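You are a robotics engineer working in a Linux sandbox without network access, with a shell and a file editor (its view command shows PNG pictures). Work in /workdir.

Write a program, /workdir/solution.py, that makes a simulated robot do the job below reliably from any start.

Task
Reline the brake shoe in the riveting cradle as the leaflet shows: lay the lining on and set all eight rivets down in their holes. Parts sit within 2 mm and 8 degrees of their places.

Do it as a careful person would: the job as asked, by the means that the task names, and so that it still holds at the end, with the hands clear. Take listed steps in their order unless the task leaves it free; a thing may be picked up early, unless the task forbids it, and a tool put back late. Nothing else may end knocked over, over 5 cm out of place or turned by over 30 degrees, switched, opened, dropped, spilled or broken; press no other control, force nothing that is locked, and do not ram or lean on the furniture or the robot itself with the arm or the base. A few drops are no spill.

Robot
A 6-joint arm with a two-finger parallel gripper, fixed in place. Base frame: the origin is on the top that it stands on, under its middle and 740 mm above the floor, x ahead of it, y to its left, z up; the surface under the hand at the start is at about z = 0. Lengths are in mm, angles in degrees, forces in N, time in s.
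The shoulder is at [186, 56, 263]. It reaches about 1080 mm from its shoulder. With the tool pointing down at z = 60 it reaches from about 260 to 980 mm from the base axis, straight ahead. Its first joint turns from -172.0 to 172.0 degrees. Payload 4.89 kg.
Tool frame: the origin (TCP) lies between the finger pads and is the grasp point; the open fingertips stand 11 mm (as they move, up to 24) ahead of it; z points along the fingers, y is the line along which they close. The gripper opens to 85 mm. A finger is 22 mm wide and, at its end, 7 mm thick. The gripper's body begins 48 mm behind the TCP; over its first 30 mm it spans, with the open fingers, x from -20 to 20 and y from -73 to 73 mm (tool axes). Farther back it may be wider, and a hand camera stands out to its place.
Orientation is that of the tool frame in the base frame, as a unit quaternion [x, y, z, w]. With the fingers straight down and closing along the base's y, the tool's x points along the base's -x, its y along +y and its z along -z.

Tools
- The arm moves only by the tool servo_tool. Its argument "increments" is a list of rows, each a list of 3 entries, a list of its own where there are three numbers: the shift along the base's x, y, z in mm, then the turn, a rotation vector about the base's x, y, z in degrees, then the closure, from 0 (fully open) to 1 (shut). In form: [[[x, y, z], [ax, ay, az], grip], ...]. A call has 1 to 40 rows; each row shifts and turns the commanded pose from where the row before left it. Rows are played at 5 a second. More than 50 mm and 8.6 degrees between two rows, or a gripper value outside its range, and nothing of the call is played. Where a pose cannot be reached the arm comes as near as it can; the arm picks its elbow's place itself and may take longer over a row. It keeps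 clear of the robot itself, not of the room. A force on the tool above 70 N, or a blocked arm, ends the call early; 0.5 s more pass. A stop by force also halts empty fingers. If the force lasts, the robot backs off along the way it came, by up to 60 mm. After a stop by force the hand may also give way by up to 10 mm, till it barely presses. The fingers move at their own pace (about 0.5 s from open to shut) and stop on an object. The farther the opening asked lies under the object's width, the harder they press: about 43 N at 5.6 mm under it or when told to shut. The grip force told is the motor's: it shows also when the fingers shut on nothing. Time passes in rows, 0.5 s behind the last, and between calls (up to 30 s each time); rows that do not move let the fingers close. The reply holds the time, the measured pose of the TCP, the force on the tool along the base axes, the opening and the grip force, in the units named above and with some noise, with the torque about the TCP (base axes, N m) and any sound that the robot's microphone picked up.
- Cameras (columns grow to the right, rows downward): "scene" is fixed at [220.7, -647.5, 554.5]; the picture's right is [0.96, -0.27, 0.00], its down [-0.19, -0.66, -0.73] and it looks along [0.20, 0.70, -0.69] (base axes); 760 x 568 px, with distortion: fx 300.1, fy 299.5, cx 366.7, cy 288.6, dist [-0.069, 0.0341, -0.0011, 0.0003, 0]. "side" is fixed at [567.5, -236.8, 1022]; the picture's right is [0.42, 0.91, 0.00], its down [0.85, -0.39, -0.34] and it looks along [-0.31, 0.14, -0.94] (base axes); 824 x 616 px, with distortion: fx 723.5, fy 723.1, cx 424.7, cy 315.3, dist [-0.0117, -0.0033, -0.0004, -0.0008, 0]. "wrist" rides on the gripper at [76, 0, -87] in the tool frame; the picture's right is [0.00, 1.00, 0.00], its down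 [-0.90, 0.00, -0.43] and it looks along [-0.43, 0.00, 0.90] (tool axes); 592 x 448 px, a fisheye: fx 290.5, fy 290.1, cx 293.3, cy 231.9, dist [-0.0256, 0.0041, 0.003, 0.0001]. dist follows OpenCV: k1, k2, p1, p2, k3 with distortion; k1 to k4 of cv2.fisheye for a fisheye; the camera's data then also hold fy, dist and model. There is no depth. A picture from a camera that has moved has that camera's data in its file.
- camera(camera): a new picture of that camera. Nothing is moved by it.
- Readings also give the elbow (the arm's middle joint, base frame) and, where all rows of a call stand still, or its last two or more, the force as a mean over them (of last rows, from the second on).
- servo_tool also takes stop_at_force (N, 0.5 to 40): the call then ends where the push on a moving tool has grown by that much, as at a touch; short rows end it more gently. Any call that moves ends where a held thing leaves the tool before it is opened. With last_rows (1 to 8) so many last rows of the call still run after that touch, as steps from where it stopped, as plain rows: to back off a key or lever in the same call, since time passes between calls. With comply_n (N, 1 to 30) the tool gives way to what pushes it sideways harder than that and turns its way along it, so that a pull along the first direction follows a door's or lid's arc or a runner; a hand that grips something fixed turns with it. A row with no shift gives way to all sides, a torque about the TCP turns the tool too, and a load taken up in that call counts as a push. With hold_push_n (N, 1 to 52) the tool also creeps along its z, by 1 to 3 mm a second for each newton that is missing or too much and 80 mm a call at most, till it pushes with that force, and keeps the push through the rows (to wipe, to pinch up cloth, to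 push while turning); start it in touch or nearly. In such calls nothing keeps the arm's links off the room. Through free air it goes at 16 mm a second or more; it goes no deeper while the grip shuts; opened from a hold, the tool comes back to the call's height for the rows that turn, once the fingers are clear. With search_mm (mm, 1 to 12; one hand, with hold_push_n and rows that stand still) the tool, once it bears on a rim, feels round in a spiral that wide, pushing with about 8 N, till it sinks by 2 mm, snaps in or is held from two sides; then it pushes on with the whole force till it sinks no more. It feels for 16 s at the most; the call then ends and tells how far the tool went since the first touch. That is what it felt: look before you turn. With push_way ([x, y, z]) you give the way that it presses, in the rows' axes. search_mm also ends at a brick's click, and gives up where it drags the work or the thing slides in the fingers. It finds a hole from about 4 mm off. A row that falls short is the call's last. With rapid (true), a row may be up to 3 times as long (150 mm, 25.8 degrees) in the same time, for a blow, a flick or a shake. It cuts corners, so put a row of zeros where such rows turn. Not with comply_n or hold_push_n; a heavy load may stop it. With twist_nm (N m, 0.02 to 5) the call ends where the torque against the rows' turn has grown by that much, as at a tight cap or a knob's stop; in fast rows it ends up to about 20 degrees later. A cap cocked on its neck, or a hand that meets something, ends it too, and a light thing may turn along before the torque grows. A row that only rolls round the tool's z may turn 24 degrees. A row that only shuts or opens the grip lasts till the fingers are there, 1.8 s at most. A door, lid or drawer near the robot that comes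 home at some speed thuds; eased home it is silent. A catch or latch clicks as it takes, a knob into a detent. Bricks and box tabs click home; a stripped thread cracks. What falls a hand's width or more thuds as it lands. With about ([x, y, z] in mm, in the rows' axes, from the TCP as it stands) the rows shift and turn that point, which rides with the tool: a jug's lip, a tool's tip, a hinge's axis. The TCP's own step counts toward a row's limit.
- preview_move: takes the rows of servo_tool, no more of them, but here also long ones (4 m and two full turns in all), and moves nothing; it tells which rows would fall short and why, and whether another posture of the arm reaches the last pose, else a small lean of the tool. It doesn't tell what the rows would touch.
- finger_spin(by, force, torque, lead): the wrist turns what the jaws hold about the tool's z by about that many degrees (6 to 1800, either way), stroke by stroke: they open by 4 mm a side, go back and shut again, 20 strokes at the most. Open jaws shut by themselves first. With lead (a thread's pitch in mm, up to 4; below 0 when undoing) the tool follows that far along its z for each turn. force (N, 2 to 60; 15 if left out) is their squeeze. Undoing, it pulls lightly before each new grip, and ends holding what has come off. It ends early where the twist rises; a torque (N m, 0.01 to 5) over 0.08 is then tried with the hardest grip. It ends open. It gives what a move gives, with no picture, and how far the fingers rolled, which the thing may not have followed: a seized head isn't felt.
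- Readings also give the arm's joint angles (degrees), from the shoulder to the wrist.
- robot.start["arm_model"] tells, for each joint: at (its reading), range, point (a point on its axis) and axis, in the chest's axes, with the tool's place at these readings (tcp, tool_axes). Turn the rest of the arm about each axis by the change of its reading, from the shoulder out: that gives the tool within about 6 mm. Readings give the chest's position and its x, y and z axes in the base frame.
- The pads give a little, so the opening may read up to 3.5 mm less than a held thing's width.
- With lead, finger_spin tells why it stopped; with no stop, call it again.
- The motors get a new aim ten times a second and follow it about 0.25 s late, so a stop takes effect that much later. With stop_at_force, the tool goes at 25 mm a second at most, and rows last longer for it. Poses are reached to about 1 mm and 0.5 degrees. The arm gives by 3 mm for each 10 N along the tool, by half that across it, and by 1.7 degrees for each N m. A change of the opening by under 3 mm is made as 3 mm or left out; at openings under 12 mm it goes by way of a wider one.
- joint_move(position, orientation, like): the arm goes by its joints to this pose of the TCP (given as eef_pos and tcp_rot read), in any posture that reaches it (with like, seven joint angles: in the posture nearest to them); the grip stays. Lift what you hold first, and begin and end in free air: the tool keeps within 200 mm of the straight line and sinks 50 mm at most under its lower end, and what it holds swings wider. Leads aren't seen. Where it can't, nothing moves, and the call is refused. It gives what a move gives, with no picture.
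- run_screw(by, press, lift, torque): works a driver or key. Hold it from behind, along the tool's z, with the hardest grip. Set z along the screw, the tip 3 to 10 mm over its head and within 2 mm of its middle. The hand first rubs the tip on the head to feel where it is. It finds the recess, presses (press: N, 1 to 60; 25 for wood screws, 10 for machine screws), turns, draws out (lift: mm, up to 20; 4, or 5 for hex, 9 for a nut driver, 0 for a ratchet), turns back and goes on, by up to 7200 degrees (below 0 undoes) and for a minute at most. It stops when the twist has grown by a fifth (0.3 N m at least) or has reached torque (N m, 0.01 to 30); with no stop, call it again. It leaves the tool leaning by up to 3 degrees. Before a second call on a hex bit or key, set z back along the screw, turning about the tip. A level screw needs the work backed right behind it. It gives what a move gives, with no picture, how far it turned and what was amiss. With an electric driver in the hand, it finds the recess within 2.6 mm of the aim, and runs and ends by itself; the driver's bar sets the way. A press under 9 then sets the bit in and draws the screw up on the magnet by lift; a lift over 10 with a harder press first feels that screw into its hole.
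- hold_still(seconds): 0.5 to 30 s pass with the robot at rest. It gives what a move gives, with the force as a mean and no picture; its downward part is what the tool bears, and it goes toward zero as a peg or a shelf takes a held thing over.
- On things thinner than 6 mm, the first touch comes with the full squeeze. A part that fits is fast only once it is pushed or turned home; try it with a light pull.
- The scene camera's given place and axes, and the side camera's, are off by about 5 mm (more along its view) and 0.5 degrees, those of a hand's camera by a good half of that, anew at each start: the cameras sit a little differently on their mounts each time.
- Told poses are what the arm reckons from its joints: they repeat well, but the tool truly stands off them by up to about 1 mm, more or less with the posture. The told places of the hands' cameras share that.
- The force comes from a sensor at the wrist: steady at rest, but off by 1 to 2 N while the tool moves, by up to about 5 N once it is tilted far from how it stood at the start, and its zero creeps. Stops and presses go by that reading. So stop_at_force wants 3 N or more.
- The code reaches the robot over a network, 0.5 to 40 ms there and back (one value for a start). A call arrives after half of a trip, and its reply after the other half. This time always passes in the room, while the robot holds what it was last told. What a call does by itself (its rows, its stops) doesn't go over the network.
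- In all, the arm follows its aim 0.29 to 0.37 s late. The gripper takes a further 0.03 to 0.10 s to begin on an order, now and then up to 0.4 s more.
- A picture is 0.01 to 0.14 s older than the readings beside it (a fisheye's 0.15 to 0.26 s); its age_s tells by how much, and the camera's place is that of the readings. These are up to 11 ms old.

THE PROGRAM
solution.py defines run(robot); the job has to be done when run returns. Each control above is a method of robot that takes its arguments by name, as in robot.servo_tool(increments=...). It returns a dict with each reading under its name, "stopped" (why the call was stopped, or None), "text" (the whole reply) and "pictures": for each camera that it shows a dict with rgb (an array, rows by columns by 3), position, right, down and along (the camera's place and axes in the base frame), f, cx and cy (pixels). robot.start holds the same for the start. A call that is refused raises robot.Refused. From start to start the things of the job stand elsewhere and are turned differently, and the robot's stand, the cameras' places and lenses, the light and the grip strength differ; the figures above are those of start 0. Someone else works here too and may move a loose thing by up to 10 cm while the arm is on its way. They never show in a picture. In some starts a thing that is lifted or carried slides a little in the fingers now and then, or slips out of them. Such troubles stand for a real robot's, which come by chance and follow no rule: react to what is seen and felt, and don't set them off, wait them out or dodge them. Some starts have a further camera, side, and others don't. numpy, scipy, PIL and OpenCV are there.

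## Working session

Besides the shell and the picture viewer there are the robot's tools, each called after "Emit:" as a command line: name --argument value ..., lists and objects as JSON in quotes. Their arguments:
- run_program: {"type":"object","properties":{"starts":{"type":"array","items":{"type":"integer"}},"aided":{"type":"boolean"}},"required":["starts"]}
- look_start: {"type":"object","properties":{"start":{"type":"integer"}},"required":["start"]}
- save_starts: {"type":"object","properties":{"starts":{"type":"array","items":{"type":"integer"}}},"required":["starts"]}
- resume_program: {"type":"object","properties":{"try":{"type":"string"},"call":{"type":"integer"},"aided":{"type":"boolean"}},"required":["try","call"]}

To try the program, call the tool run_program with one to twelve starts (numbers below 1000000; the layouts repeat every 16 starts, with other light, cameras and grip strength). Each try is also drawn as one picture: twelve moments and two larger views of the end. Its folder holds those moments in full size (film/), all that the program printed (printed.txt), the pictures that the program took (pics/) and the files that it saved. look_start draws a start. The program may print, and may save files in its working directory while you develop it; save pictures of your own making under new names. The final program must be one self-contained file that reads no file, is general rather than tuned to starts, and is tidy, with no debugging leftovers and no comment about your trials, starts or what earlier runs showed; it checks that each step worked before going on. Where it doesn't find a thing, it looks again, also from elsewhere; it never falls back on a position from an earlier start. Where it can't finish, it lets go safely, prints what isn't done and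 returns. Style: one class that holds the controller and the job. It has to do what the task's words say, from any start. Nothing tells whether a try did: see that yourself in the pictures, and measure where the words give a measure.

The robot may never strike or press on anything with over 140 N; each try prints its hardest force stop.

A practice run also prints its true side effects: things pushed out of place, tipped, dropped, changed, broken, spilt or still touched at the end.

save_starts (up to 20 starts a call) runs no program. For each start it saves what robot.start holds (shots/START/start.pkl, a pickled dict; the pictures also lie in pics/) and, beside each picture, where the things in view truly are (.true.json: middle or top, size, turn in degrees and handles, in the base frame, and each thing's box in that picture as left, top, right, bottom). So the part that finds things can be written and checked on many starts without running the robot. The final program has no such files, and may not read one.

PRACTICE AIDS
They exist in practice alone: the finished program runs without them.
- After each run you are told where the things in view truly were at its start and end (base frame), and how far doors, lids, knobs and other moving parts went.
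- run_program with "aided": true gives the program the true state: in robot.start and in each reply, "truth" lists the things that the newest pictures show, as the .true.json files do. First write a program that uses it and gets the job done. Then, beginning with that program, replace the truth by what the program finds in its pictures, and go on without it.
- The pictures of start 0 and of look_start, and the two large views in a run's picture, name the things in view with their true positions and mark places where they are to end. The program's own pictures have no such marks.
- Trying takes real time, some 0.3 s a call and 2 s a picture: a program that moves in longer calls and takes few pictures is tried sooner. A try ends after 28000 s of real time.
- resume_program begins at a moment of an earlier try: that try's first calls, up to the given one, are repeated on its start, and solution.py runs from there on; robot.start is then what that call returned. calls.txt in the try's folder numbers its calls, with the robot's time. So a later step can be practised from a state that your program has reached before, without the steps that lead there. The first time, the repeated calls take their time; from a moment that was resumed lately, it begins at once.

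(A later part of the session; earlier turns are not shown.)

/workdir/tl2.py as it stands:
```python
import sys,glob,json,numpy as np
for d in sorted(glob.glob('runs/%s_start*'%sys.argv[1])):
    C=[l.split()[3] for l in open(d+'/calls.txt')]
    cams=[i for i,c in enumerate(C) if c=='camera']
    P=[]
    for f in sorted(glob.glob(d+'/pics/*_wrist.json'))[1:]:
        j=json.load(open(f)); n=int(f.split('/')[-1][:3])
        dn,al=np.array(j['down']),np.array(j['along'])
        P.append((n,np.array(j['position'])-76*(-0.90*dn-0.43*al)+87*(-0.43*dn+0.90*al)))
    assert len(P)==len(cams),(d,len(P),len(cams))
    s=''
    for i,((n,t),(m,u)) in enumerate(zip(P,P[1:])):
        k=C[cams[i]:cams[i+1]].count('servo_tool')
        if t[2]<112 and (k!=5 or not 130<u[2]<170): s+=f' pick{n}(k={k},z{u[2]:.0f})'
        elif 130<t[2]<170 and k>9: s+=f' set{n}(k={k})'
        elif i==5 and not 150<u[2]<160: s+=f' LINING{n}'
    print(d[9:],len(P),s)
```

View /workdir/runs/064_start168/film.png

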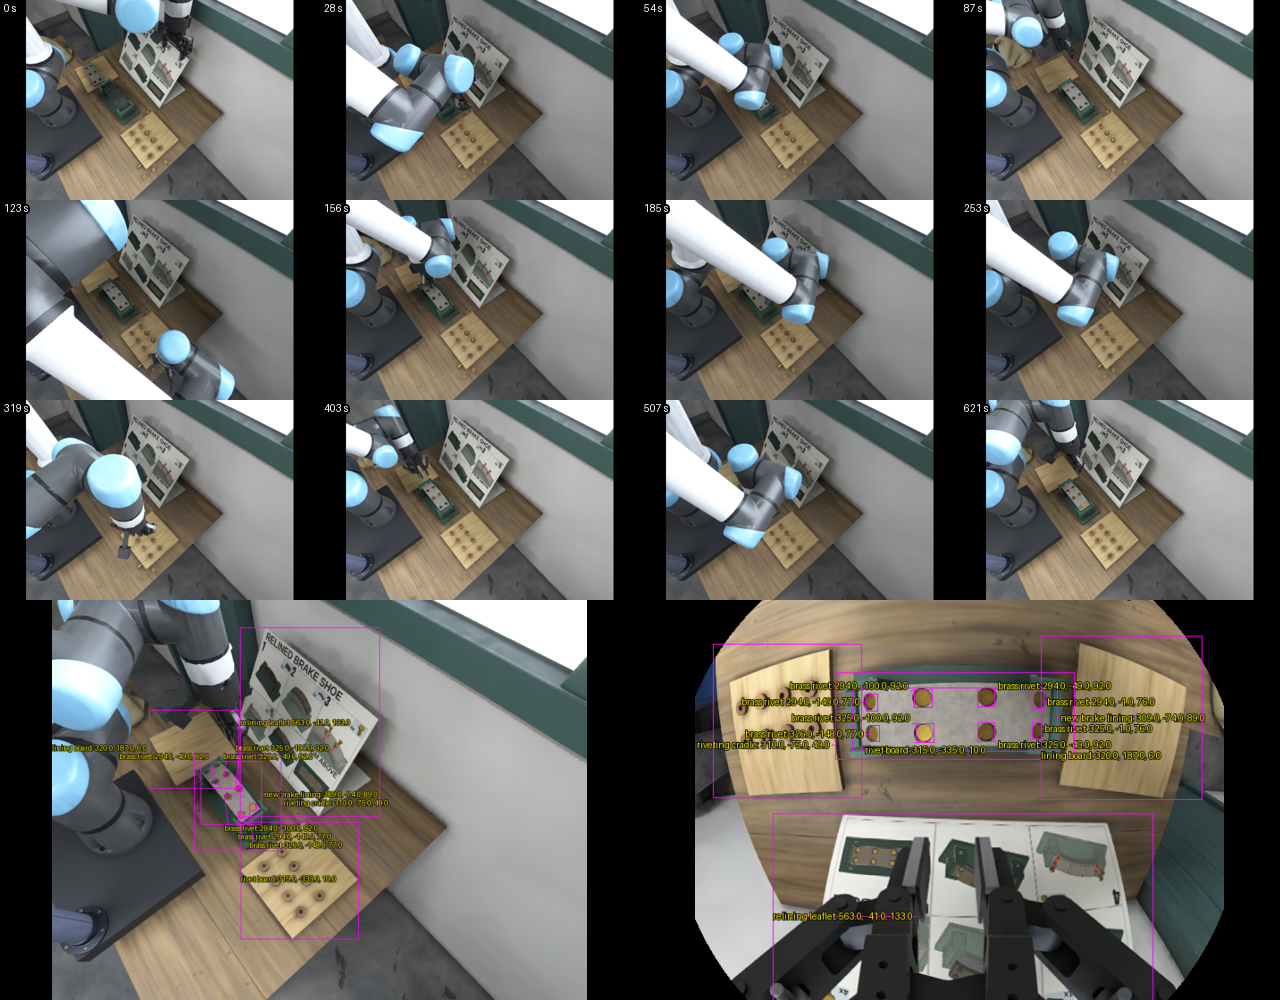

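Emit:
run_program --starts '[176,177,178,179,180,181,182,183,184,185,186,187]'

```text
start 176: the program ran to its end; ended at 321 s after 201 calls; force stops 0; side effects: none; picture: runs/065_start176/film.png
truly, at the start (base frame, mm): new brake lining middle [286.0, 213.0, 32.0], turned -98.0 degrees; brass rivet middle [225.0, -30.0, 10.0], turned -107.0 degrees; brass rivet middle [396.0, -188.0, 10.0], turned 53.0 degrees; brass rivet middle [281.0, -229.0, 22.0], turned -98.0 degrees; brass rivet middle [348.0, -305.0, 22.0], turned -90.0 degrees; brass rivet middle [167.0, -301.0, 10.0], turned -59.0 degrees; brass rivet middle [348.0, -351.0, 22.0], turned -90.0 degrees; brass rivet middle [252.0, -377.0, 22.0], turned -80.0 degrees; brass rivet middle [427.0, -420.0, 22.0], turned 135.0 degrees; relining leaflet middle [571.0, -56.0, 133.0], turned -92.0 degrees; riveting cradle middle [310.0, -75.0, 49.0], turned -90.0 degrees; lining board middle [306.0, 210.0, 6.0], turned -98.0 degrees
truly, at the end (base frame, mm): new brake lining middle [310.0, -75.0, 89.0], turned -90.0 degrees; brass rivet middle [325.0, -49.0, 92.0], turned -60.0 degrees; brass rivet middle [294.0, -101.0, 92.0], turned 42.0 degrees; brass rivet middle [326.0, -101.0, 92.0], turned -102.0 degrees; brass rivet middle [294.0, -1.0, 77.0], turned -9.0 degrees; brass rivet middle [326.0, -1.0, 77.0], turned 7.0 degrees; brass rivet middle [326.0, -149.0, 76.0], turned 128.0 degrees; brass rivet middle [294.0, -49.0, 92.0], turned -78.0 degrees; brass rivet middle [294.0, -149.0, 76.0], turned -126.0 degrees; riveting cradle middle [310.0, -75.0, 49.0], turned -90.0 degrees; rivet board middle [343.0, -328.0, 10.0], turned -90.0 degrees; relining leaflet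 middle [571.0, -56.0, 133.0], turned -92.0 degrees; lining board middle [306.0, 210.0, 6.0], turned -98.0 degrees

start 177: the program ran to its end; ended at 301 s after 190 calls; force stops 0; side effects: none; picture: runs/065_start177/film.png
truly, at the start (base frame, mm): new brake lining middle [305.0, 244.0, 32.0], turned -83.0 degrees; brass rivet middle [226.0, -244.0, 22.0], turned -47.0 degrees; brass rivet middle [419.0, 35.0, 10.0], turned -69.0 degrees; brass rivet middle [260.0, -400.0, 22.0], turned -161.0 degrees; brass rivet middle [330.0, -275.0, 22.0], turned -81.0 degrees; brass rivet middle [209.0, -93.0, 10.0], turned 3.0 degrees; brass rivet middle [337.0, -320.0, 22.0], turned -81.0 degrees; brass rivet middle [185.0, -226.0, 10.0], turned 51.0 degrees; brass rivet middle [375.0, -288.0, 22.0], turned -79.0 degrees; relining leaflet middle [569.0, -15.0, 133.0], turned -93.0 degrees; riveting cradle middle [310.0, -25.0, 49.0], turned -90.0 degrees; rivet board middle [329.0, -298.0, 10.0], turned -81.0 degrees
truly, at the end (base frame, mm): new brake lining middle [310.0, -25.0, 89.0], turned -90.0 degrees; brass rivet middle [326.0, -50.0, 92.0], turned -51.0 degrees; brass rivet middle [326.0, 1.0, 92.0], turned -81.0 degrees; brass rivet middle [294.0, 0.0, 92.0], turned -119.0 degrees; brass rivet middle [294.0, 49.0, 76.0], turned 29.0 degrees; brass rivet middle [295.0, -50.0, 92.0], turned 63.0 degrees; brass rivet middle [326.0, -99.0, 77.0], turned -77.0 degrees; brass rivet middle [326.0, 49.0, 76.0], turned 120.0 degrees; brass rivet middle [294.0, -99.0, 77.0], turned -77.0 degrees; riveting cradle middle [310.0, -25.0, 49.0], turned -90.0 degrees; relining leaflet middle [569.0, -15.0, 133.0], turned -93.0 degrees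; rivet board middle [329.0, -298.0, 10.0], turned -81.0 degrees; lining board middle [325.0, 246.0, 6.0], turned -83.0 degrees

start 178: the program ran to its end; ended at 521 s after 301 calls; force stops 0; side effects: none; picture: runs/065_start178/film.png
truly, at the start (base frame, mm): new brake lining middle [301.0, 198.0, 32.0], turned -88.0 degrees; brass rivet middle [212.0, -173.0, 10.0], turned -42.0 degrees; brass rivet middle [419.0, -26.0, 10.0], turned -26.0 degrees; brass rivet middle [169.0, -348.0, 10.0], turned -131.0 degrees; brass rivet middle [328.0, -327.0, 22.0], turned -86.0 degrees; brass rivet middle [259.0, -469.0, 10.0], turned -105.0 degrees; brass rivet middle [332.0, -373.0, 22.0], turned -86.0 degrees; brass rivet middle [238.0, -395.0, 22.0], turned 20.0 degrees; brass rivet middle [393.0, -188.0, 10.0], turned -117.0 degrees; relining leaflet middle [560.0, -48.0, 133.0], turned -90.0 degrees; riveting cradle middle [310.0, -75.0, 49.0], turned -90.0 degrees; rivet board middle [325.0, -350.0, 10.0], turned -86.0 degrees
truly, at the end (base frame, mm): new brake lining middle [309.0, -74.0, 89.0], turned -90.0 degrees; brass rivet middle [325.0, -100.0, 92.0], turned -35.0 degrees; brass rivet middle [325.0, -49.0, 92.0], turned -35.0 degrees; brass rivet middle [325.0, -1.0, 76.0], turned -66.0 degrees; brass rivet middle [294.0, -1.0, 76.0], turned -32.0 degrees; brass rivet middle [294.0, -49.0, 92.0], turned -80.0 degrees; brass rivet middle [294.0, -149.0, 77.0], turned 102.0 degrees; brass rivet middle [325.0, -149.0, 77.0], turned 30.0 degrees; brass rivet middle [294.0, -100.0, 92.0], turned -129.0 degrees; riveting cradle middle [310.0, -75.0, 49.0], turned -90.0 degrees; relining leaflet middle [560.0, -48.0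, 133.0], turned -90.0 degrees; rivet board middle [325.0, -351.0, 10.0], turned -86.0 degrees; lining board middle [321.0, 199.0, 6.0], turned -88.0 degrees

start 179: the program ran to its end; ended at 326 s after 211 calls; force stops 0; side effects: none; picture: runs/065_start179/film.png
truly, at the start (base frame, mm): new brake lining middle [293.0, 307.0, 32.0], turned -98.0 degrees; brass rivet middle [256.0, -127.0, 6.0], turned 170.0 degrees; brass rivet middle [392.0, 155.0, 10.0], turned -168.0 degrees; brass rivet middle [224.0, -53.0, 10.0], turned 32.0 degrees; brass rivet middle [332.0, -218.0, 22.0], turned -90.0 degrees; brass rivet middle [168.0, -317.0, 10.0], turned 104.0 degrees; brass rivet middle [332.0, -264.0, 22.0], turned -90.0 degrees; brass rivet middle [252.0, -345.0, 10.0], turned -135.0 degrees; brass rivet middle [409.0, -174.0, 22.0], turned 101.0 degrees; relining leaflet middle [552.0, 62.0, 133.0], turned -89.0 degrees; lining board middle [313.0, 304.0, 6.0], turned -98.0 degrees; riveting cradle middle [310.0, 25.0, 49.0], turned -90.0 degrees
truly, at the end (base frame, mm): new brake lining middle [310.0, 25.0, 89.0], turned -90.0 degrees; brass rivet middle [294.0, 99.0, 76.0], turned -149.0 degrees; brass rivet middle [326.0, 51.0, 92.0], turned 161.0 degrees; brass rivet middle [294.0, -1.0, 92.0], turned 91.0 degrees; brass rivet middle [326.0, 99.0, 76.0], turned -33.0 degrees; brass rivet middle [326.0, -49.0, 76.0], turned 102.0 degrees; brass rivet middle [294.0, -49.0, 76.0], turned -87.0 degrees; brass rivet middle [294.0, 51.0, 92.0], turned -143.0 degrees; brass rivet middle [326.0, -1.0, 92.0], turned 102.0 degrees; riveting cradle middle [310.0, 25.0, 49.0], turned -90.0 degrees; relining leaflet middle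 [552.0, 62.0, 133.0], turned -89.0 degrees; rivet board middle [327.0, -241.0, 10.0], turned -90.0 degrees; lining board middle [313.0, 304.0, 6.0], turned -98.0 degrees; new pad board middle [220.0, -230.0, -163.0], turned -90.0 degrees

start 180: the program ran to its end; ended at 351 s after 214 calls; force stops 0; side effects: none; picture: runs/065_start180/film.png
truly, at the start (base frame, mm): new brake lining middle [288.0, 291.0, 32.0], turned -91.0 degrees; brass rivet middle [263.0, -330.0, 22.0], turned 175.0 degrees; brass rivet middle [399.0, -258.0, 22.0], turned 79.0 degrees; brass rivet middle [183.0, -297.0, 10.0], turned 118.0 degrees; brass rivet middle [342.0, -212.0, 22.0], turned -93.0 degrees; brass rivet middle [190.0, -222.0, 10.0], turned -162.0 degrees; brass rivet middle [340.0, -258.0, 22.0], turned -93.0 degrees; brass rivet middle [292.0, -378.0, 10.0], turned -53.0 degrees; brass rivet middle [414.0, -350.0, 6.0], turned 8.0 degrees; relining leaflet middle [562.0, 49.0, 133.0], turned -88.0 degrees
truly, at the end (base frame, mm): new brake lining middle [310.0, 25.0, 89.0], turned -90.0 degrees; brass rivet middle [294.0, 99.0, 76.0], turned -10.0 degrees; brass rivet middle [326.0, -49.0, 76.0], turned 122.0 degrees; brass rivet middle [326.0, -1.0, 92.0], turned 124.0 degrees; brass rivet middle [326.0, 50.0, 92.0], turned -33.0 degrees; brass rivet middle [295.0, -1.0, 92.0], turned -168.0 degrees; brass rivet middle [295.0, -49.0, 76.0], turned -80.0 degrees; brass rivet middle [294.0, 50.0, 92.0], turned 11.0 degrees; brass rivet middle [326.0, 99.0, 76.0], turned -145.0 degrees; riveting cradle middle [310.0, 25.0, 49.0], turned -90.0 degrees; relining leaflet middle [562.0, 49.0, 133.0], turned -88.0 degrees; rivet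 board middle [336.0, -234.0, 10.0], turned -93.0 degrees; lining board middle [307.0, 290.0, 6.0], turned -91.0 degrees

start 181: the program ran to its end; ended at 327 s after 205 calls; force stops 0; side effects: none; picture: runs/065_start181/film.png
truly, at the start (base frame, mm): new brake lining middle [294.0, 209.0, 32.0], turned -91.0 degrees; brass rivet middle [212.0, -205.0, 10.0], turned -178.0 degrees; brass rivet middle [403.0, -9.0, 10.0], turned 104.0 degrees; brass rivet middle [238.0, -446.0, 6.0], turned 68.0 degrees; brass rivet middle [320.0, -312.0, 22.0], turned -90.0 degrees; brass rivet middle [286.0, -293.0, 22.0], turned 132.0 degrees; brass rivet middle [320.0, -358.0, 22.0], turned -90.0 degrees; brass rivet middle [179.0, -419.0, 10.0], turned 23.0 degrees; brass rivet middle [347.0, -442.0, 10.0], turned 125.0 degrees; rivet board middle [315.0, -335.0, 10.0], turned -90.0 degrees; riveting cradle middle [310.0, -75.0, 49.0], turned -90.0 degrees
truly, at the end (base frame, mm): new brake lining middle [310.0, -74.0, 89.0], turned -90.0 degrees; brass rivet middle [294.0, -100.0, 92.0], turned -178.0 degrees; brass rivet middle [326.0, -49.0, 92.0], turned 92.0 degrees; brass rivet middle [326.0, -149.0, 77.0], turned 31.0 degrees; brass rivet middle [294.0, -1.0, 76.0], turned 2.0 degrees; brass rivet middle [325.0, -100.0, 92.0], turned 124.0 degrees; brass rivet middle [326.0, -1.0, 76.0], turned -53.0 degrees; brass rivet middle [294.0, -149.0, 77.0], turned 32.0 degrees; brass rivet middle [294.0, -49.0, 92.0], turned 124.0 degrees; riveting cradle middle [310.0, -75.0, 49.0], turned -90.0 degrees; rivet board middle [315.0, -334.0, 10.0], turned -90.0 degrees; relining leaflet middle [575.0, -107.0, 133.0], turned -91.0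 degrees; lining board middle [314.0, 209.0, 6.0], turned -91.0 degrees

start 182: the program ran to its end; ended at 412 s after 262 calls; force stops 0; side effects: none; picture: runs/065_start182/film.png
truly, at the start (base frame, mm): new brake lining middle [299.0, 197.0, 32.0], turned -90.0 degrees; brass rivet middle [224.0, -109.0, 10.0], turned 146.0 degrees; brass rivet middle [406.0, -443.0, 10.0], turned -170.0 degrees; brass rivet middle [210.0, -212.0, 10.0], turned 100.0 degrees; brass rivet middle [320.0, -312.0, 22.0], turned -90.0 degrees; brass rivet middle [304.0, -230.0, 10.0], turned -151.0 degrees; brass rivet middle [320.0, -358.0, 22.0], turned -90.0 degrees; brass rivet middle [303.0, -430.0, 22.0], turned -108.0 degrees; brass rivet middle [404.0, -158.0, 10.0], turned 147.0 degrees; relining leaflet middle [570.0, -42.0, 133.0], turned -93.0 degrees; riveting cradle middle [310.0, -75.0, 49.0], turned -90.0 degrees; lining board middle [319.0, 197.0, 6.0], turned -90.0 degrees
truly, at the end (base frame, mm): new brake lining middle [310.0, -75.0, 89.0], turned -90.0 degrees; brass rivet middle [326.0, -49.0, 92.0], turned -124.0 degrees; brass rivet middle [294.0, -149.0, 76.0], turned -170.0 degrees; brass rivet middle [294.0, -1.0, 76.0], turned 103.0 degrees; brass rivet middle [326.0, -149.0, 76.0], turned -90.0 degrees; brass rivet middle [326.0, -100.0, 92.0], turned -147.0 degrees; brass rivet middle [326.0, -1.0, 76.0], turned -49.0 degrees; brass rivet middle [294.0, -49.0, 92.0], turned -103.0 degrees; brass rivet middle [294.0, -100.0, 92.0], turned 125.0 degrees; riveting cradle middle [310.0, -75.0, 49.0], turned -90.0 degrees; rivet board middle [315.0, -335.0, 10.0], turned -90.0 degrees; relining leaflet middle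 [570.0, -42.0, 133.0], turned -93.0 degrees; lining board middle [319.0, 197.0, 6.0], turned -90.0 degrees

start 183: the program ran to its end; ended at 318 s after 209 calls; force stops 0; side effects: none; picture: runs/065_start183/film.png
truly, at the start (base frame, mm): new brake lining middle [295.0, 285.0, 32.0], turned -90.0 degrees; brass rivet middle [272.0, -127.0, 10.0], turned 100.0 degrees; brass rivet middle [400.0, -289.0, 22.0], turned 124.0 degrees; brass rivet middle [225.0, -319.0, 22.0], turned 106.0 degrees; brass rivet middle [320.0, -212.0, 22.0], turned -90.0 degrees; brass rivet middle [192.0, -290.0, 10.0], turned 15.0 degrees; brass rivet middle [320.0, -258.0, 22.0], turned -90.0 degrees; brass rivet middle [217.0, -216.0, 22.0], turned -145.0 degrees; brass rivet middle [394.0, -18.0, 10.0], turned 151.0 degrees; rivet board middle [315.0, -235.0, 10.0], turned -90.0 degrees; relining leaflet middle [557.0, 12.0, 133.0], turned -84.0 degrees
truly, at the end (base frame, mm): new brake lining middle [310.0, 25.0, 89.0], turned -90.0 degrees; brass rivet middle [326.0, 50.0, 92.0], turned -5.0 degrees; brass rivet middle [294.0, -49.0, 76.0], turned 126.0 degrees; brass rivet middle [294.0, 51.0, 92.0], turned -124.0 degrees; brass rivet middle [294.0, -1.0, 92.0], turned -55.0 degrees; brass rivet middle [326.0, 99.0, 76.0], turned 80.0 degrees; brass rivet middle [294.0, 99.0, 76.0], turned 31.0 degrees; brass rivet middle [326.0, -1.0, 92.0], turned -146.0 degrees; brass rivet middle [326.0, -49.0, 76.0], turned 102.0 degrees; riveting cradle middle [310.0, 25.0, 49.0], turned -90.0 degrees; relining leaflet middle [557.0, 12.0, 133.0], turned -84.0 degrees; rivet board middle [315.0, -235.0, 10.0], turned -90.0 degrees; lining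 board middle [315.0, 285.0, 6.0], turned -90.0 degrees

start 184: the program ran to its end; ended at 327 s after 213 calls; force stops 0; side effects: none; picture: runs/065_start184/film.png
truly, at the start (base frame, mm): new brake lining middle [300.0, 189.0, 32.0], turned -95.0 degrees; brass rivet middle [202.0, -404.0, 6.0], turned -90.0 degrees; brass rivet middle [341.0, -240.0, 22.0], turned 78.0 degrees; brass rivet middle [239.0, -457.0, 10.0], turned -71.0 degrees; brass rivet middle [320.0, -312.0, 22.0], turned -90.0 degrees; brass rivet middle [192.0, -454.0, 10.0], turned -143.0 degrees; brass rivet middle [320.0, -358.0, 22.0], turned -90.0 degrees; brass rivet middle [299.0, -466.0, 10.0], turned 95.0 degrees; brass rivet middle [391.0, -229.0, 10.0], turned 128.0 degrees; rivet board middle [315.0, -335.0, 10.0], turned -90.0 degrees; riveting cradle middle [310.0, -75.0, 49.0], turned -90.0 degrees
truly, at the end (base frame, mm): new brake lining middle [310.0, -75.0, 89.0], turned -90.0 degrees; brass rivet middle [326.0, -149.0, 77.0], turned -34.0 degrees; brass rivet middle [326.0, -49.0, 92.0], turned 79.0 degrees; brass rivet middle [326.0, -1.0, 76.0], turned 59.0 degrees; brass rivet middle [326.0, -100.0, 92.0], turned -90.0 degrees; brass rivet middle [294.0, -149.0, 77.0], turned -78.0 degrees; brass rivet middle [294.0, -1.0, 76.0], turned -78.0 degrees; brass rivet middle [294.0, -49.0, 92.0], turned 151.0 degrees; brass rivet middle [294.0, -100.0, 92.0], turned 121.0 degrees; riveting cradle middle [310.0, -75.0, 49.0], turned -90.0 degrees; rivet board middle [315.0, -335.0, 10.0], turned -90.0 degrees; relining leaflet middle [563.0, -41.0, 133.0], turned -93.0 degrees; lining board middle [320.0, 187.0, 6.0], turned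 -95.0 degrees

start 185: the program ran to its end; ended at 390 s after 247 calls; force stops 0; side effects: none; picture: runs/065_start185/film.png
truly, at the start (base frame, mm): new brake lining middle [291.0, 202.0, 32.0], turned -90.0 degrees; brass rivet middle [205.0, -390.0, 6.0], turned 109.0 degrees; brass rivet middle [379.0, -256.0, 22.0], turned 47.0 degrees; brass rivet middle [296.0, -412.0, 22.0], turned 161.0 degrees; brass rivet middle [314.0, -319.0, 22.0], turned -81.0 degrees; brass rivet middle [215.0, -199.0, 10.0], turned 29.0 degrees; brass rivet middle [321.0, -364.0, 22.0], turned -81.0 degrees; brass rivet middle [211.0, -89.0, 10.0], turned -59.0 degrees; brass rivet middle [402.0, -333.0, 22.0], turned -132.0 degrees; relining leaflet middle [556.0, -38.0, 133.0], turned -93.0 degrees; riveting cradle middle [310.0, -75.0, 49.0], turned -90.0 degrees; lining board middle [311.0, 202.0, 6.0], turned -90.0 degrees
truly, at the end (base frame, mm): new brake lining middle [310.0, -75.0, 89.0], turned -90.0 degrees; brass rivet middle [295.0, -1.0, 76.0], turned 10.0 degrees; brass rivet middle [326.0, -100.0, 92.0], turned 54.0 degrees; brass rivet middle [294.0, -49.0, 92.0], turned 162.0 degrees; brass rivet middle [326.0, -1.0, 76.0], turned 53.0 degrees; brass rivet middle [294.0, -100.0, 92.0], turned 32.0 degrees; brass rivet middle [325.0, -149.0, 76.0], turned -77.0 degrees; brass rivet middle [326.0, -49.0, 92.0], turned -7.0 degrees; brass rivet middle [294.0, -149.0, 76.0], turned -127.0 degrees; riveting cradle middle [310.0, -75.0, 49.0], turned -90.0 degrees; relining leaflet middle [556.0, -38.0, 133.0], turned -93.0 degrees; rivet board middle [312.0, -342.0, 10.0], turned -81.0 degrees; lining board middle [311.0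, 202.0, 6.0], turned -90.0 degrees

start 186: the program ran to its end; ended at 333 s after 214 calls; force stops 0; side effects: none; picture: runs/065_start186/film.png
truly, at the start (base frame, mm): new brake lining middle [299.0, 195.0, 32.0], turned -99.0 degrees; brass rivet middle [303.0, -232.0, 10.0], turned -24.0 degrees; brass rivet middle [412.0, -146.0, 10.0], turned -179.0 degrees; brass rivet middle [202.0, -478.0, 10.0], turned 174.0 degrees; brass rivet middle [340.0, -317.0, 22.0], turned -87.0 degrees; brass rivet middle [180.0, -394.0, 10.0], turned -39.0 degrees; brass rivet middle [342.0, -363.0, 22.0], turned -87.0 degrees; brass rivet middle [232.0, -179.0, 10.0], turned -124.0 degrees; brass rivet middle [373.0, -444.0, 10.0], turned -180.0 degrees; relining leaflet middle [572.0, -101.0, 133.0], turned -90.0 degrees; rivet board middle [336.0, -340.0, 10.0], turned -87.0 degrees; riveting cradle middle [310.0, -75.0, 49.0], turned -90.0 degrees
truly, at the end (base frame, mm): new brake lining middle [310.0, -75.0, 89.0], turned -90.0 degrees; brass rivet middle [326.0, -100.0, 92.0], turned -34.0 degrees; brass rivet middle [294.0, -100.0, 92.0], turned 148.0 degrees; brass rivet middle [326.0, -149.0, 76.0], turned 159.0 degrees; brass rivet middle [294.0, -1.0, 76.0], turned -53.0 degrees; brass rivet middle [294.0, -149.0, 76.0], turned 126.0 degrees; brass rivet middle [326.0, -1.0, 76.0], turned -18.0 degrees; brass rivet middle [326.0, -49.0, 92.0], turned -102.0 degrees; brass rivet middle [294.0, -49.0, 92.0], turned -146.0 degrees; riveting cradle middle [310.0, -75.0, 49.0], turned -90.0 degrees; relining leaflet middle [572.0, -101.0, 133.0], turned -90.0 degrees; rivet board middle [336.0, -340.0, 10.0], turned -87.0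 degrees; lining board middle [319.0, 192.0, 6.0], turned -99.0 degrees

start 187: the program ran to its end; ended at 549 s after 336 calls; force stops 0; side effects: none; picture: runs/065_start187/film.png
truly, at the start (base frame, mm): new brake lining middle [53.0, 356.0, 32.0], turned -45.0 degrees; brass rivet middle [195.0, 109.0, 10.0], turned 122.0 degrees; brass rivet middle [576.0, -66.0, 10.0], turned 143.0 degrees; brass rivet middle [532.0, -102.0, 22.0], turned -16.0 degrees; brass rivet middle [474.0, 14.0, 22.0], turned -41.0 degrees; brass rivet middle [433.0, -72.0, 22.0], turned -133.0 degrees; brass rivet middle [508.0, -16.0, 22.0], turned -41.0 degrees; brass rivet middle [460.0, -124.0, 10.0], turned -52.0 degrees; brass rivet middle [505.0, 111.0, 22.0], turned -52.0 degrees; rivet board middle [488.0, -4.0, 10.0], turned -41.0 degrees
truly, at the end (base frame, mm): new brake lining middle [272.0, 165.0, 89.0], turned -45.0 degrees; brass rivet middle [265.0, 195.0, 92.0], turned -167.0 degrees; brass rivet middle [335.0, 125.0, 76.0], turned -145.0 degrees; brass rivet middle [313.0, 102.0, 76.0], turned 98.0 degrees; brass rivet middle [301.0, 159.0, 92.0], turned -33.0 degrees; brass rivet middle [209.0, 207.0, 77.0], turned -34.0 degrees; brass rivet middle [243.0, 173.0, 92.0], turned 11.0 degrees; brass rivet middle [231.0, 229.0, 76.0], turned -104.0 degrees; brass rivet middle [279.0, 137.0, 92.0], turned -79.0 degrees; riveting cradle middle [272.0, 166.0, 49.0], turned -45.0 degrees; relining leaflet middle [435.0, 384.0, 133.0], turned -45.0 degrees; rivet board middle [488.0, -4.0, 10.0], turned -41.0 degrees; lining board middle [67.0, 370.0, 6.0], turned -45.0 degrees
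```

```bash
cd /workdir && cmp solution.py final_v9.py && echo same && python3 tl2.py 065 && ls
```

```text
same
start176 45 
start177 42 
start178 63  LINING26 set224(k=18) pick273(k=5,z83) pick280(k=1,z84) pick283(k=5,z128) pick303(k=6,z138)
start179 48  pick154(k=1,z113) pick160(k=7,z134)
start180 45  set190(k=16)
start181 46 
start182 53  pick159(k=7,z122) pick179(k=5,z81) pick187(k=5,z121) set258(k=16)
start183 47 
start184 47 
start185 55  pick164(k=6,z131) pick184(k=6,z135)
start186 46  pick191(k=6,z125)
start187 70  pick83(k=6,z127) pick198(k=6,z127) pick216(k=6,z139) set228(k=12) set253(k=20) pick307(k=5,z81) pick314(k=5,z127)
__pycache__
build.sh
chk.py
data.py
debug_tail.py
dev.py
ed.py
exp
fake.py
final.py
final_v1.py
final_v2.py
final_v3.py
final_v4.py
final_v5.py
final_v6.py
final_v7.py
final_v8.py
final_v9.py
fit0.py
geo.py
kin.py
lib.py
mkres.py
mo.py
mont.py
mounts.pkl
mounts2.pkl
parts
parts_v1
parts_v10
parts_v11
parts_v12
parts_v13
parts_v14
parts_v15
parts_v16
parts_v17
parts_v2
parts_v3
parts_v4
parts_v5
parts_v6
parts_v7
parts_v8
parts_v9
pics
prev.pkl
rep.sh
runs
rv.py
shots
solution.py
start0
summ.py
t1.py
t10.py
t11.py
t12.py
t13.py
t14.py
t15.py
t16.py
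t17.py
t18.py
t19.py
t2.py
t20.py
t21.py
t22.py
t23.py
t24.py
t25.py
t26.py
t27.py
t28.py
t29.py
t3.py
t30.py
t31.py
t32.py
t33.py
t34.py
t35.py
t36.py
t37.py
t38.py
t39.py
t4.py
t40.py
t41.py
t42.py
t43.py
t5.py
t6.py
t7.py
t8.py
t9.py
t_bundle.py
t_close.py
t_dims.py
t_locate.py
t_prof.py
t_riv.py
t_seat.py
tl.py
tl2.py
tl3.py
v
x0.npy
zoom.py
```

```bash
cd /workdir && cat /tmp/m2.py; cat tl2.py; ls -d */065* 2>/dev/null | head -20
```

```text
import sys,cv2,numpy as np
ims=[]
for a in sys.argv[1:]:
    s,ns=a.split(':')
    for n in ns.split(','):
        im=cv2.imread(f'runs/{s}/pics/{int(n):03d}_wrist.png')
        im=cv2.resize(im,None,fx=.75,fy=.75,interpolation=cv2.INTER_AREA)
        cv2.putText(im,f'{s[4:]} {n}',(5,18),0,.55,(0,255,0),2); ims.append(im)
while len(ims)%4: ims.append(ims[0]*0)
cv2.imwrite('v/a.png',np.vstack([np.hstack(ims[i:i+4]) for i in range(0,len(ims),4)]))
import sys,glob,json,numpy as np
for d in sorted(glob.glob('runs/%s_start*'%sys.argv[1])):
    C=[l.split()[3] for l in open(d+'/calls.txt')]
    cams=[i for i,c in enumerate(C) if c=='camera']
    P=[]
    for f in sorted(glob.glob(d+'/pics/*_wrist.json'))[1:]:
        j=json.load(open(f)); n=int(f.split('/')[-1][:3])
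        dn,al=np.array(j['down']),np.array(j['along'])
        P.append((n,np.array(j['position'])-76*(-0.90*dn-0.43*al)+87*(-0.43*dn+0.90*al)))
    assert len(P)==len(cams),(d,len(P),len(cams))
    s=''
    for i,((n,t),(m,u)) in enumerate(zip(P,P[1:])):
        k=C[cams[i]:cams[i+1]].count('servo_tool')
        if t[2]<112 and (k!=5 or not 130<u[2]<170): s+=f' pick{n}(k={k},z{u[2]:.0f})'
        elif 130<t[2]<170 and k>9: s+=f' set{n}(k={k})'
        elif i==5 and not 150<u[2]<160: s+=f' LINING{n}'
    print(d[9:],len(P),s)
runs/065_start176
runs/065_start177
runs/065_start178
runs/065_start179
runs/065_start180
runs/065_start181
runs/065_start182
runs/065_start183
runs/065_start184
runs/065_start185
runs/065_start186
runs/065_start187
```

```bash
cd /workdir && for s in 178 179 182 185 186 187; do echo "== $s"; cat runs/065_start$s/printed.txt; ls runs/065_start$s/pics/*_wrist.png | sed 's/.*\///; s/_wrist.png//' | tr '\n' ' '; echo; done; ls runs/065_start178 runs/065_start178/film
```

```text
== 178
000 004 008 011 015 019 026 040 043 047 050 056 066 077 080 084 091 094 097 100 104 107 113 121 127 130 138 144 147 155 161 164 172 178 181 189 194 198 205 211 217 224 247 250 253 256 260 263 266 269 273 280 283 291 294 297 303 311 317 322 330 335 338 341 
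== 179
000 004 008 011 015 019 025 035 044 048 052 059 062 065 069 072 075 081 090 096 099 107 113 117 125 130 134 142 147 150 154 157 160 171 175 178 183 188 191 199 204 208 215 221 224 232 237 240 243 
== 182
000 004 008 011 015 019 026 036 044 048 052 059 062 065 069 072 075 081 090 098 102 111 116 120 128 138 142 150 155 159 169 172 175 179 187 194 197 201 204 212 222 225 229 232 240 245 251 258 276 280 287 292 296 299 
== 185
000 004 008 011 015 019 026 036 044 048 052 059 062 065 069 072 075 081 090 096 100 108 114 117 125 131 134 142 148 151 155 158 164 174 178 181 184 194 198 206 209 212 216 223 229 232 240 245 248 256 261 264 272 277 280 283 
== 186
000 004 008 011 015 019 026 036 046 049 053 060 063 066 070 073 076 082 091 099 102 111 116 120 128 134 137 145 151 154 162 168 171 179 185 191 199 203 206 209 217 222 226 233 241 244 247 
== 187
000 004 008 011 015 019 025 035 046 049 053 060 063 067 070 073 077 083 094 097 101 104 113 116 124 130 138 144 147 155 161 164 172 177 181 189 194 198 206 210 213 216 225 228 243 246 253 278 282 285 288 291 294 297 301 307 314 322 325 328 331 339 342 347 350 357 360 367 372 376 379 
runs/065_start178:
calls.txt
film
film.png
pics
printed.txt
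solution.py

runs/065_start178/film:
00_0s.png
01_28s.png
02_54s.png
03_83s.png
04_109s.png
05_145s.png
06_180s.png
07_224s.png
08_283s.png
09_357s.png
10_427s.png
11_521s.png
```

```bash
cd /workdir && python3 /tmp/m2.py 065_start178:19,26,40,43,47,50,56,66,224,247,273,280,283,291,303,311 && cp v/a.png v/r178.png && python3 /tmp/m2.py 065_start187:83,94,97,101,198,206,210,213,216,225,228,243,253,278,307,314 && cp v/a.png v/r187.png && python3 /tmp/m2.py 065_start179:154,157,160,171,175,178 065_start182:159,169,172,175,179,187 065_start185:164,174,178,184,194,198 065_start186:191,199 && cp v/a.png v/rx.png
python3 - <<'E'
import cv2,glob,numpy as np
ims=[]
for d in sorted(glob.glob('/workdir/runs/065_start*')):
    f=sorted(glob.glob(d+'/pics/*_wrist.png'))[-1]
    im=cv2.imread(f); im=cv2.resize(im,None,fx=.75,fy=.75,interpolation=cv2.INTER_AREA)
    cv2.putText(im,d[-3:],(5,18),0,.55,(0,255,0),2); ims.append(im)
cv2.imwrite('/workdir/v/ends.png',np.vstack([np.hstack(ims[i:i+4]) for i in range(0,12,4)]))
E
```

```text
(no output)
```

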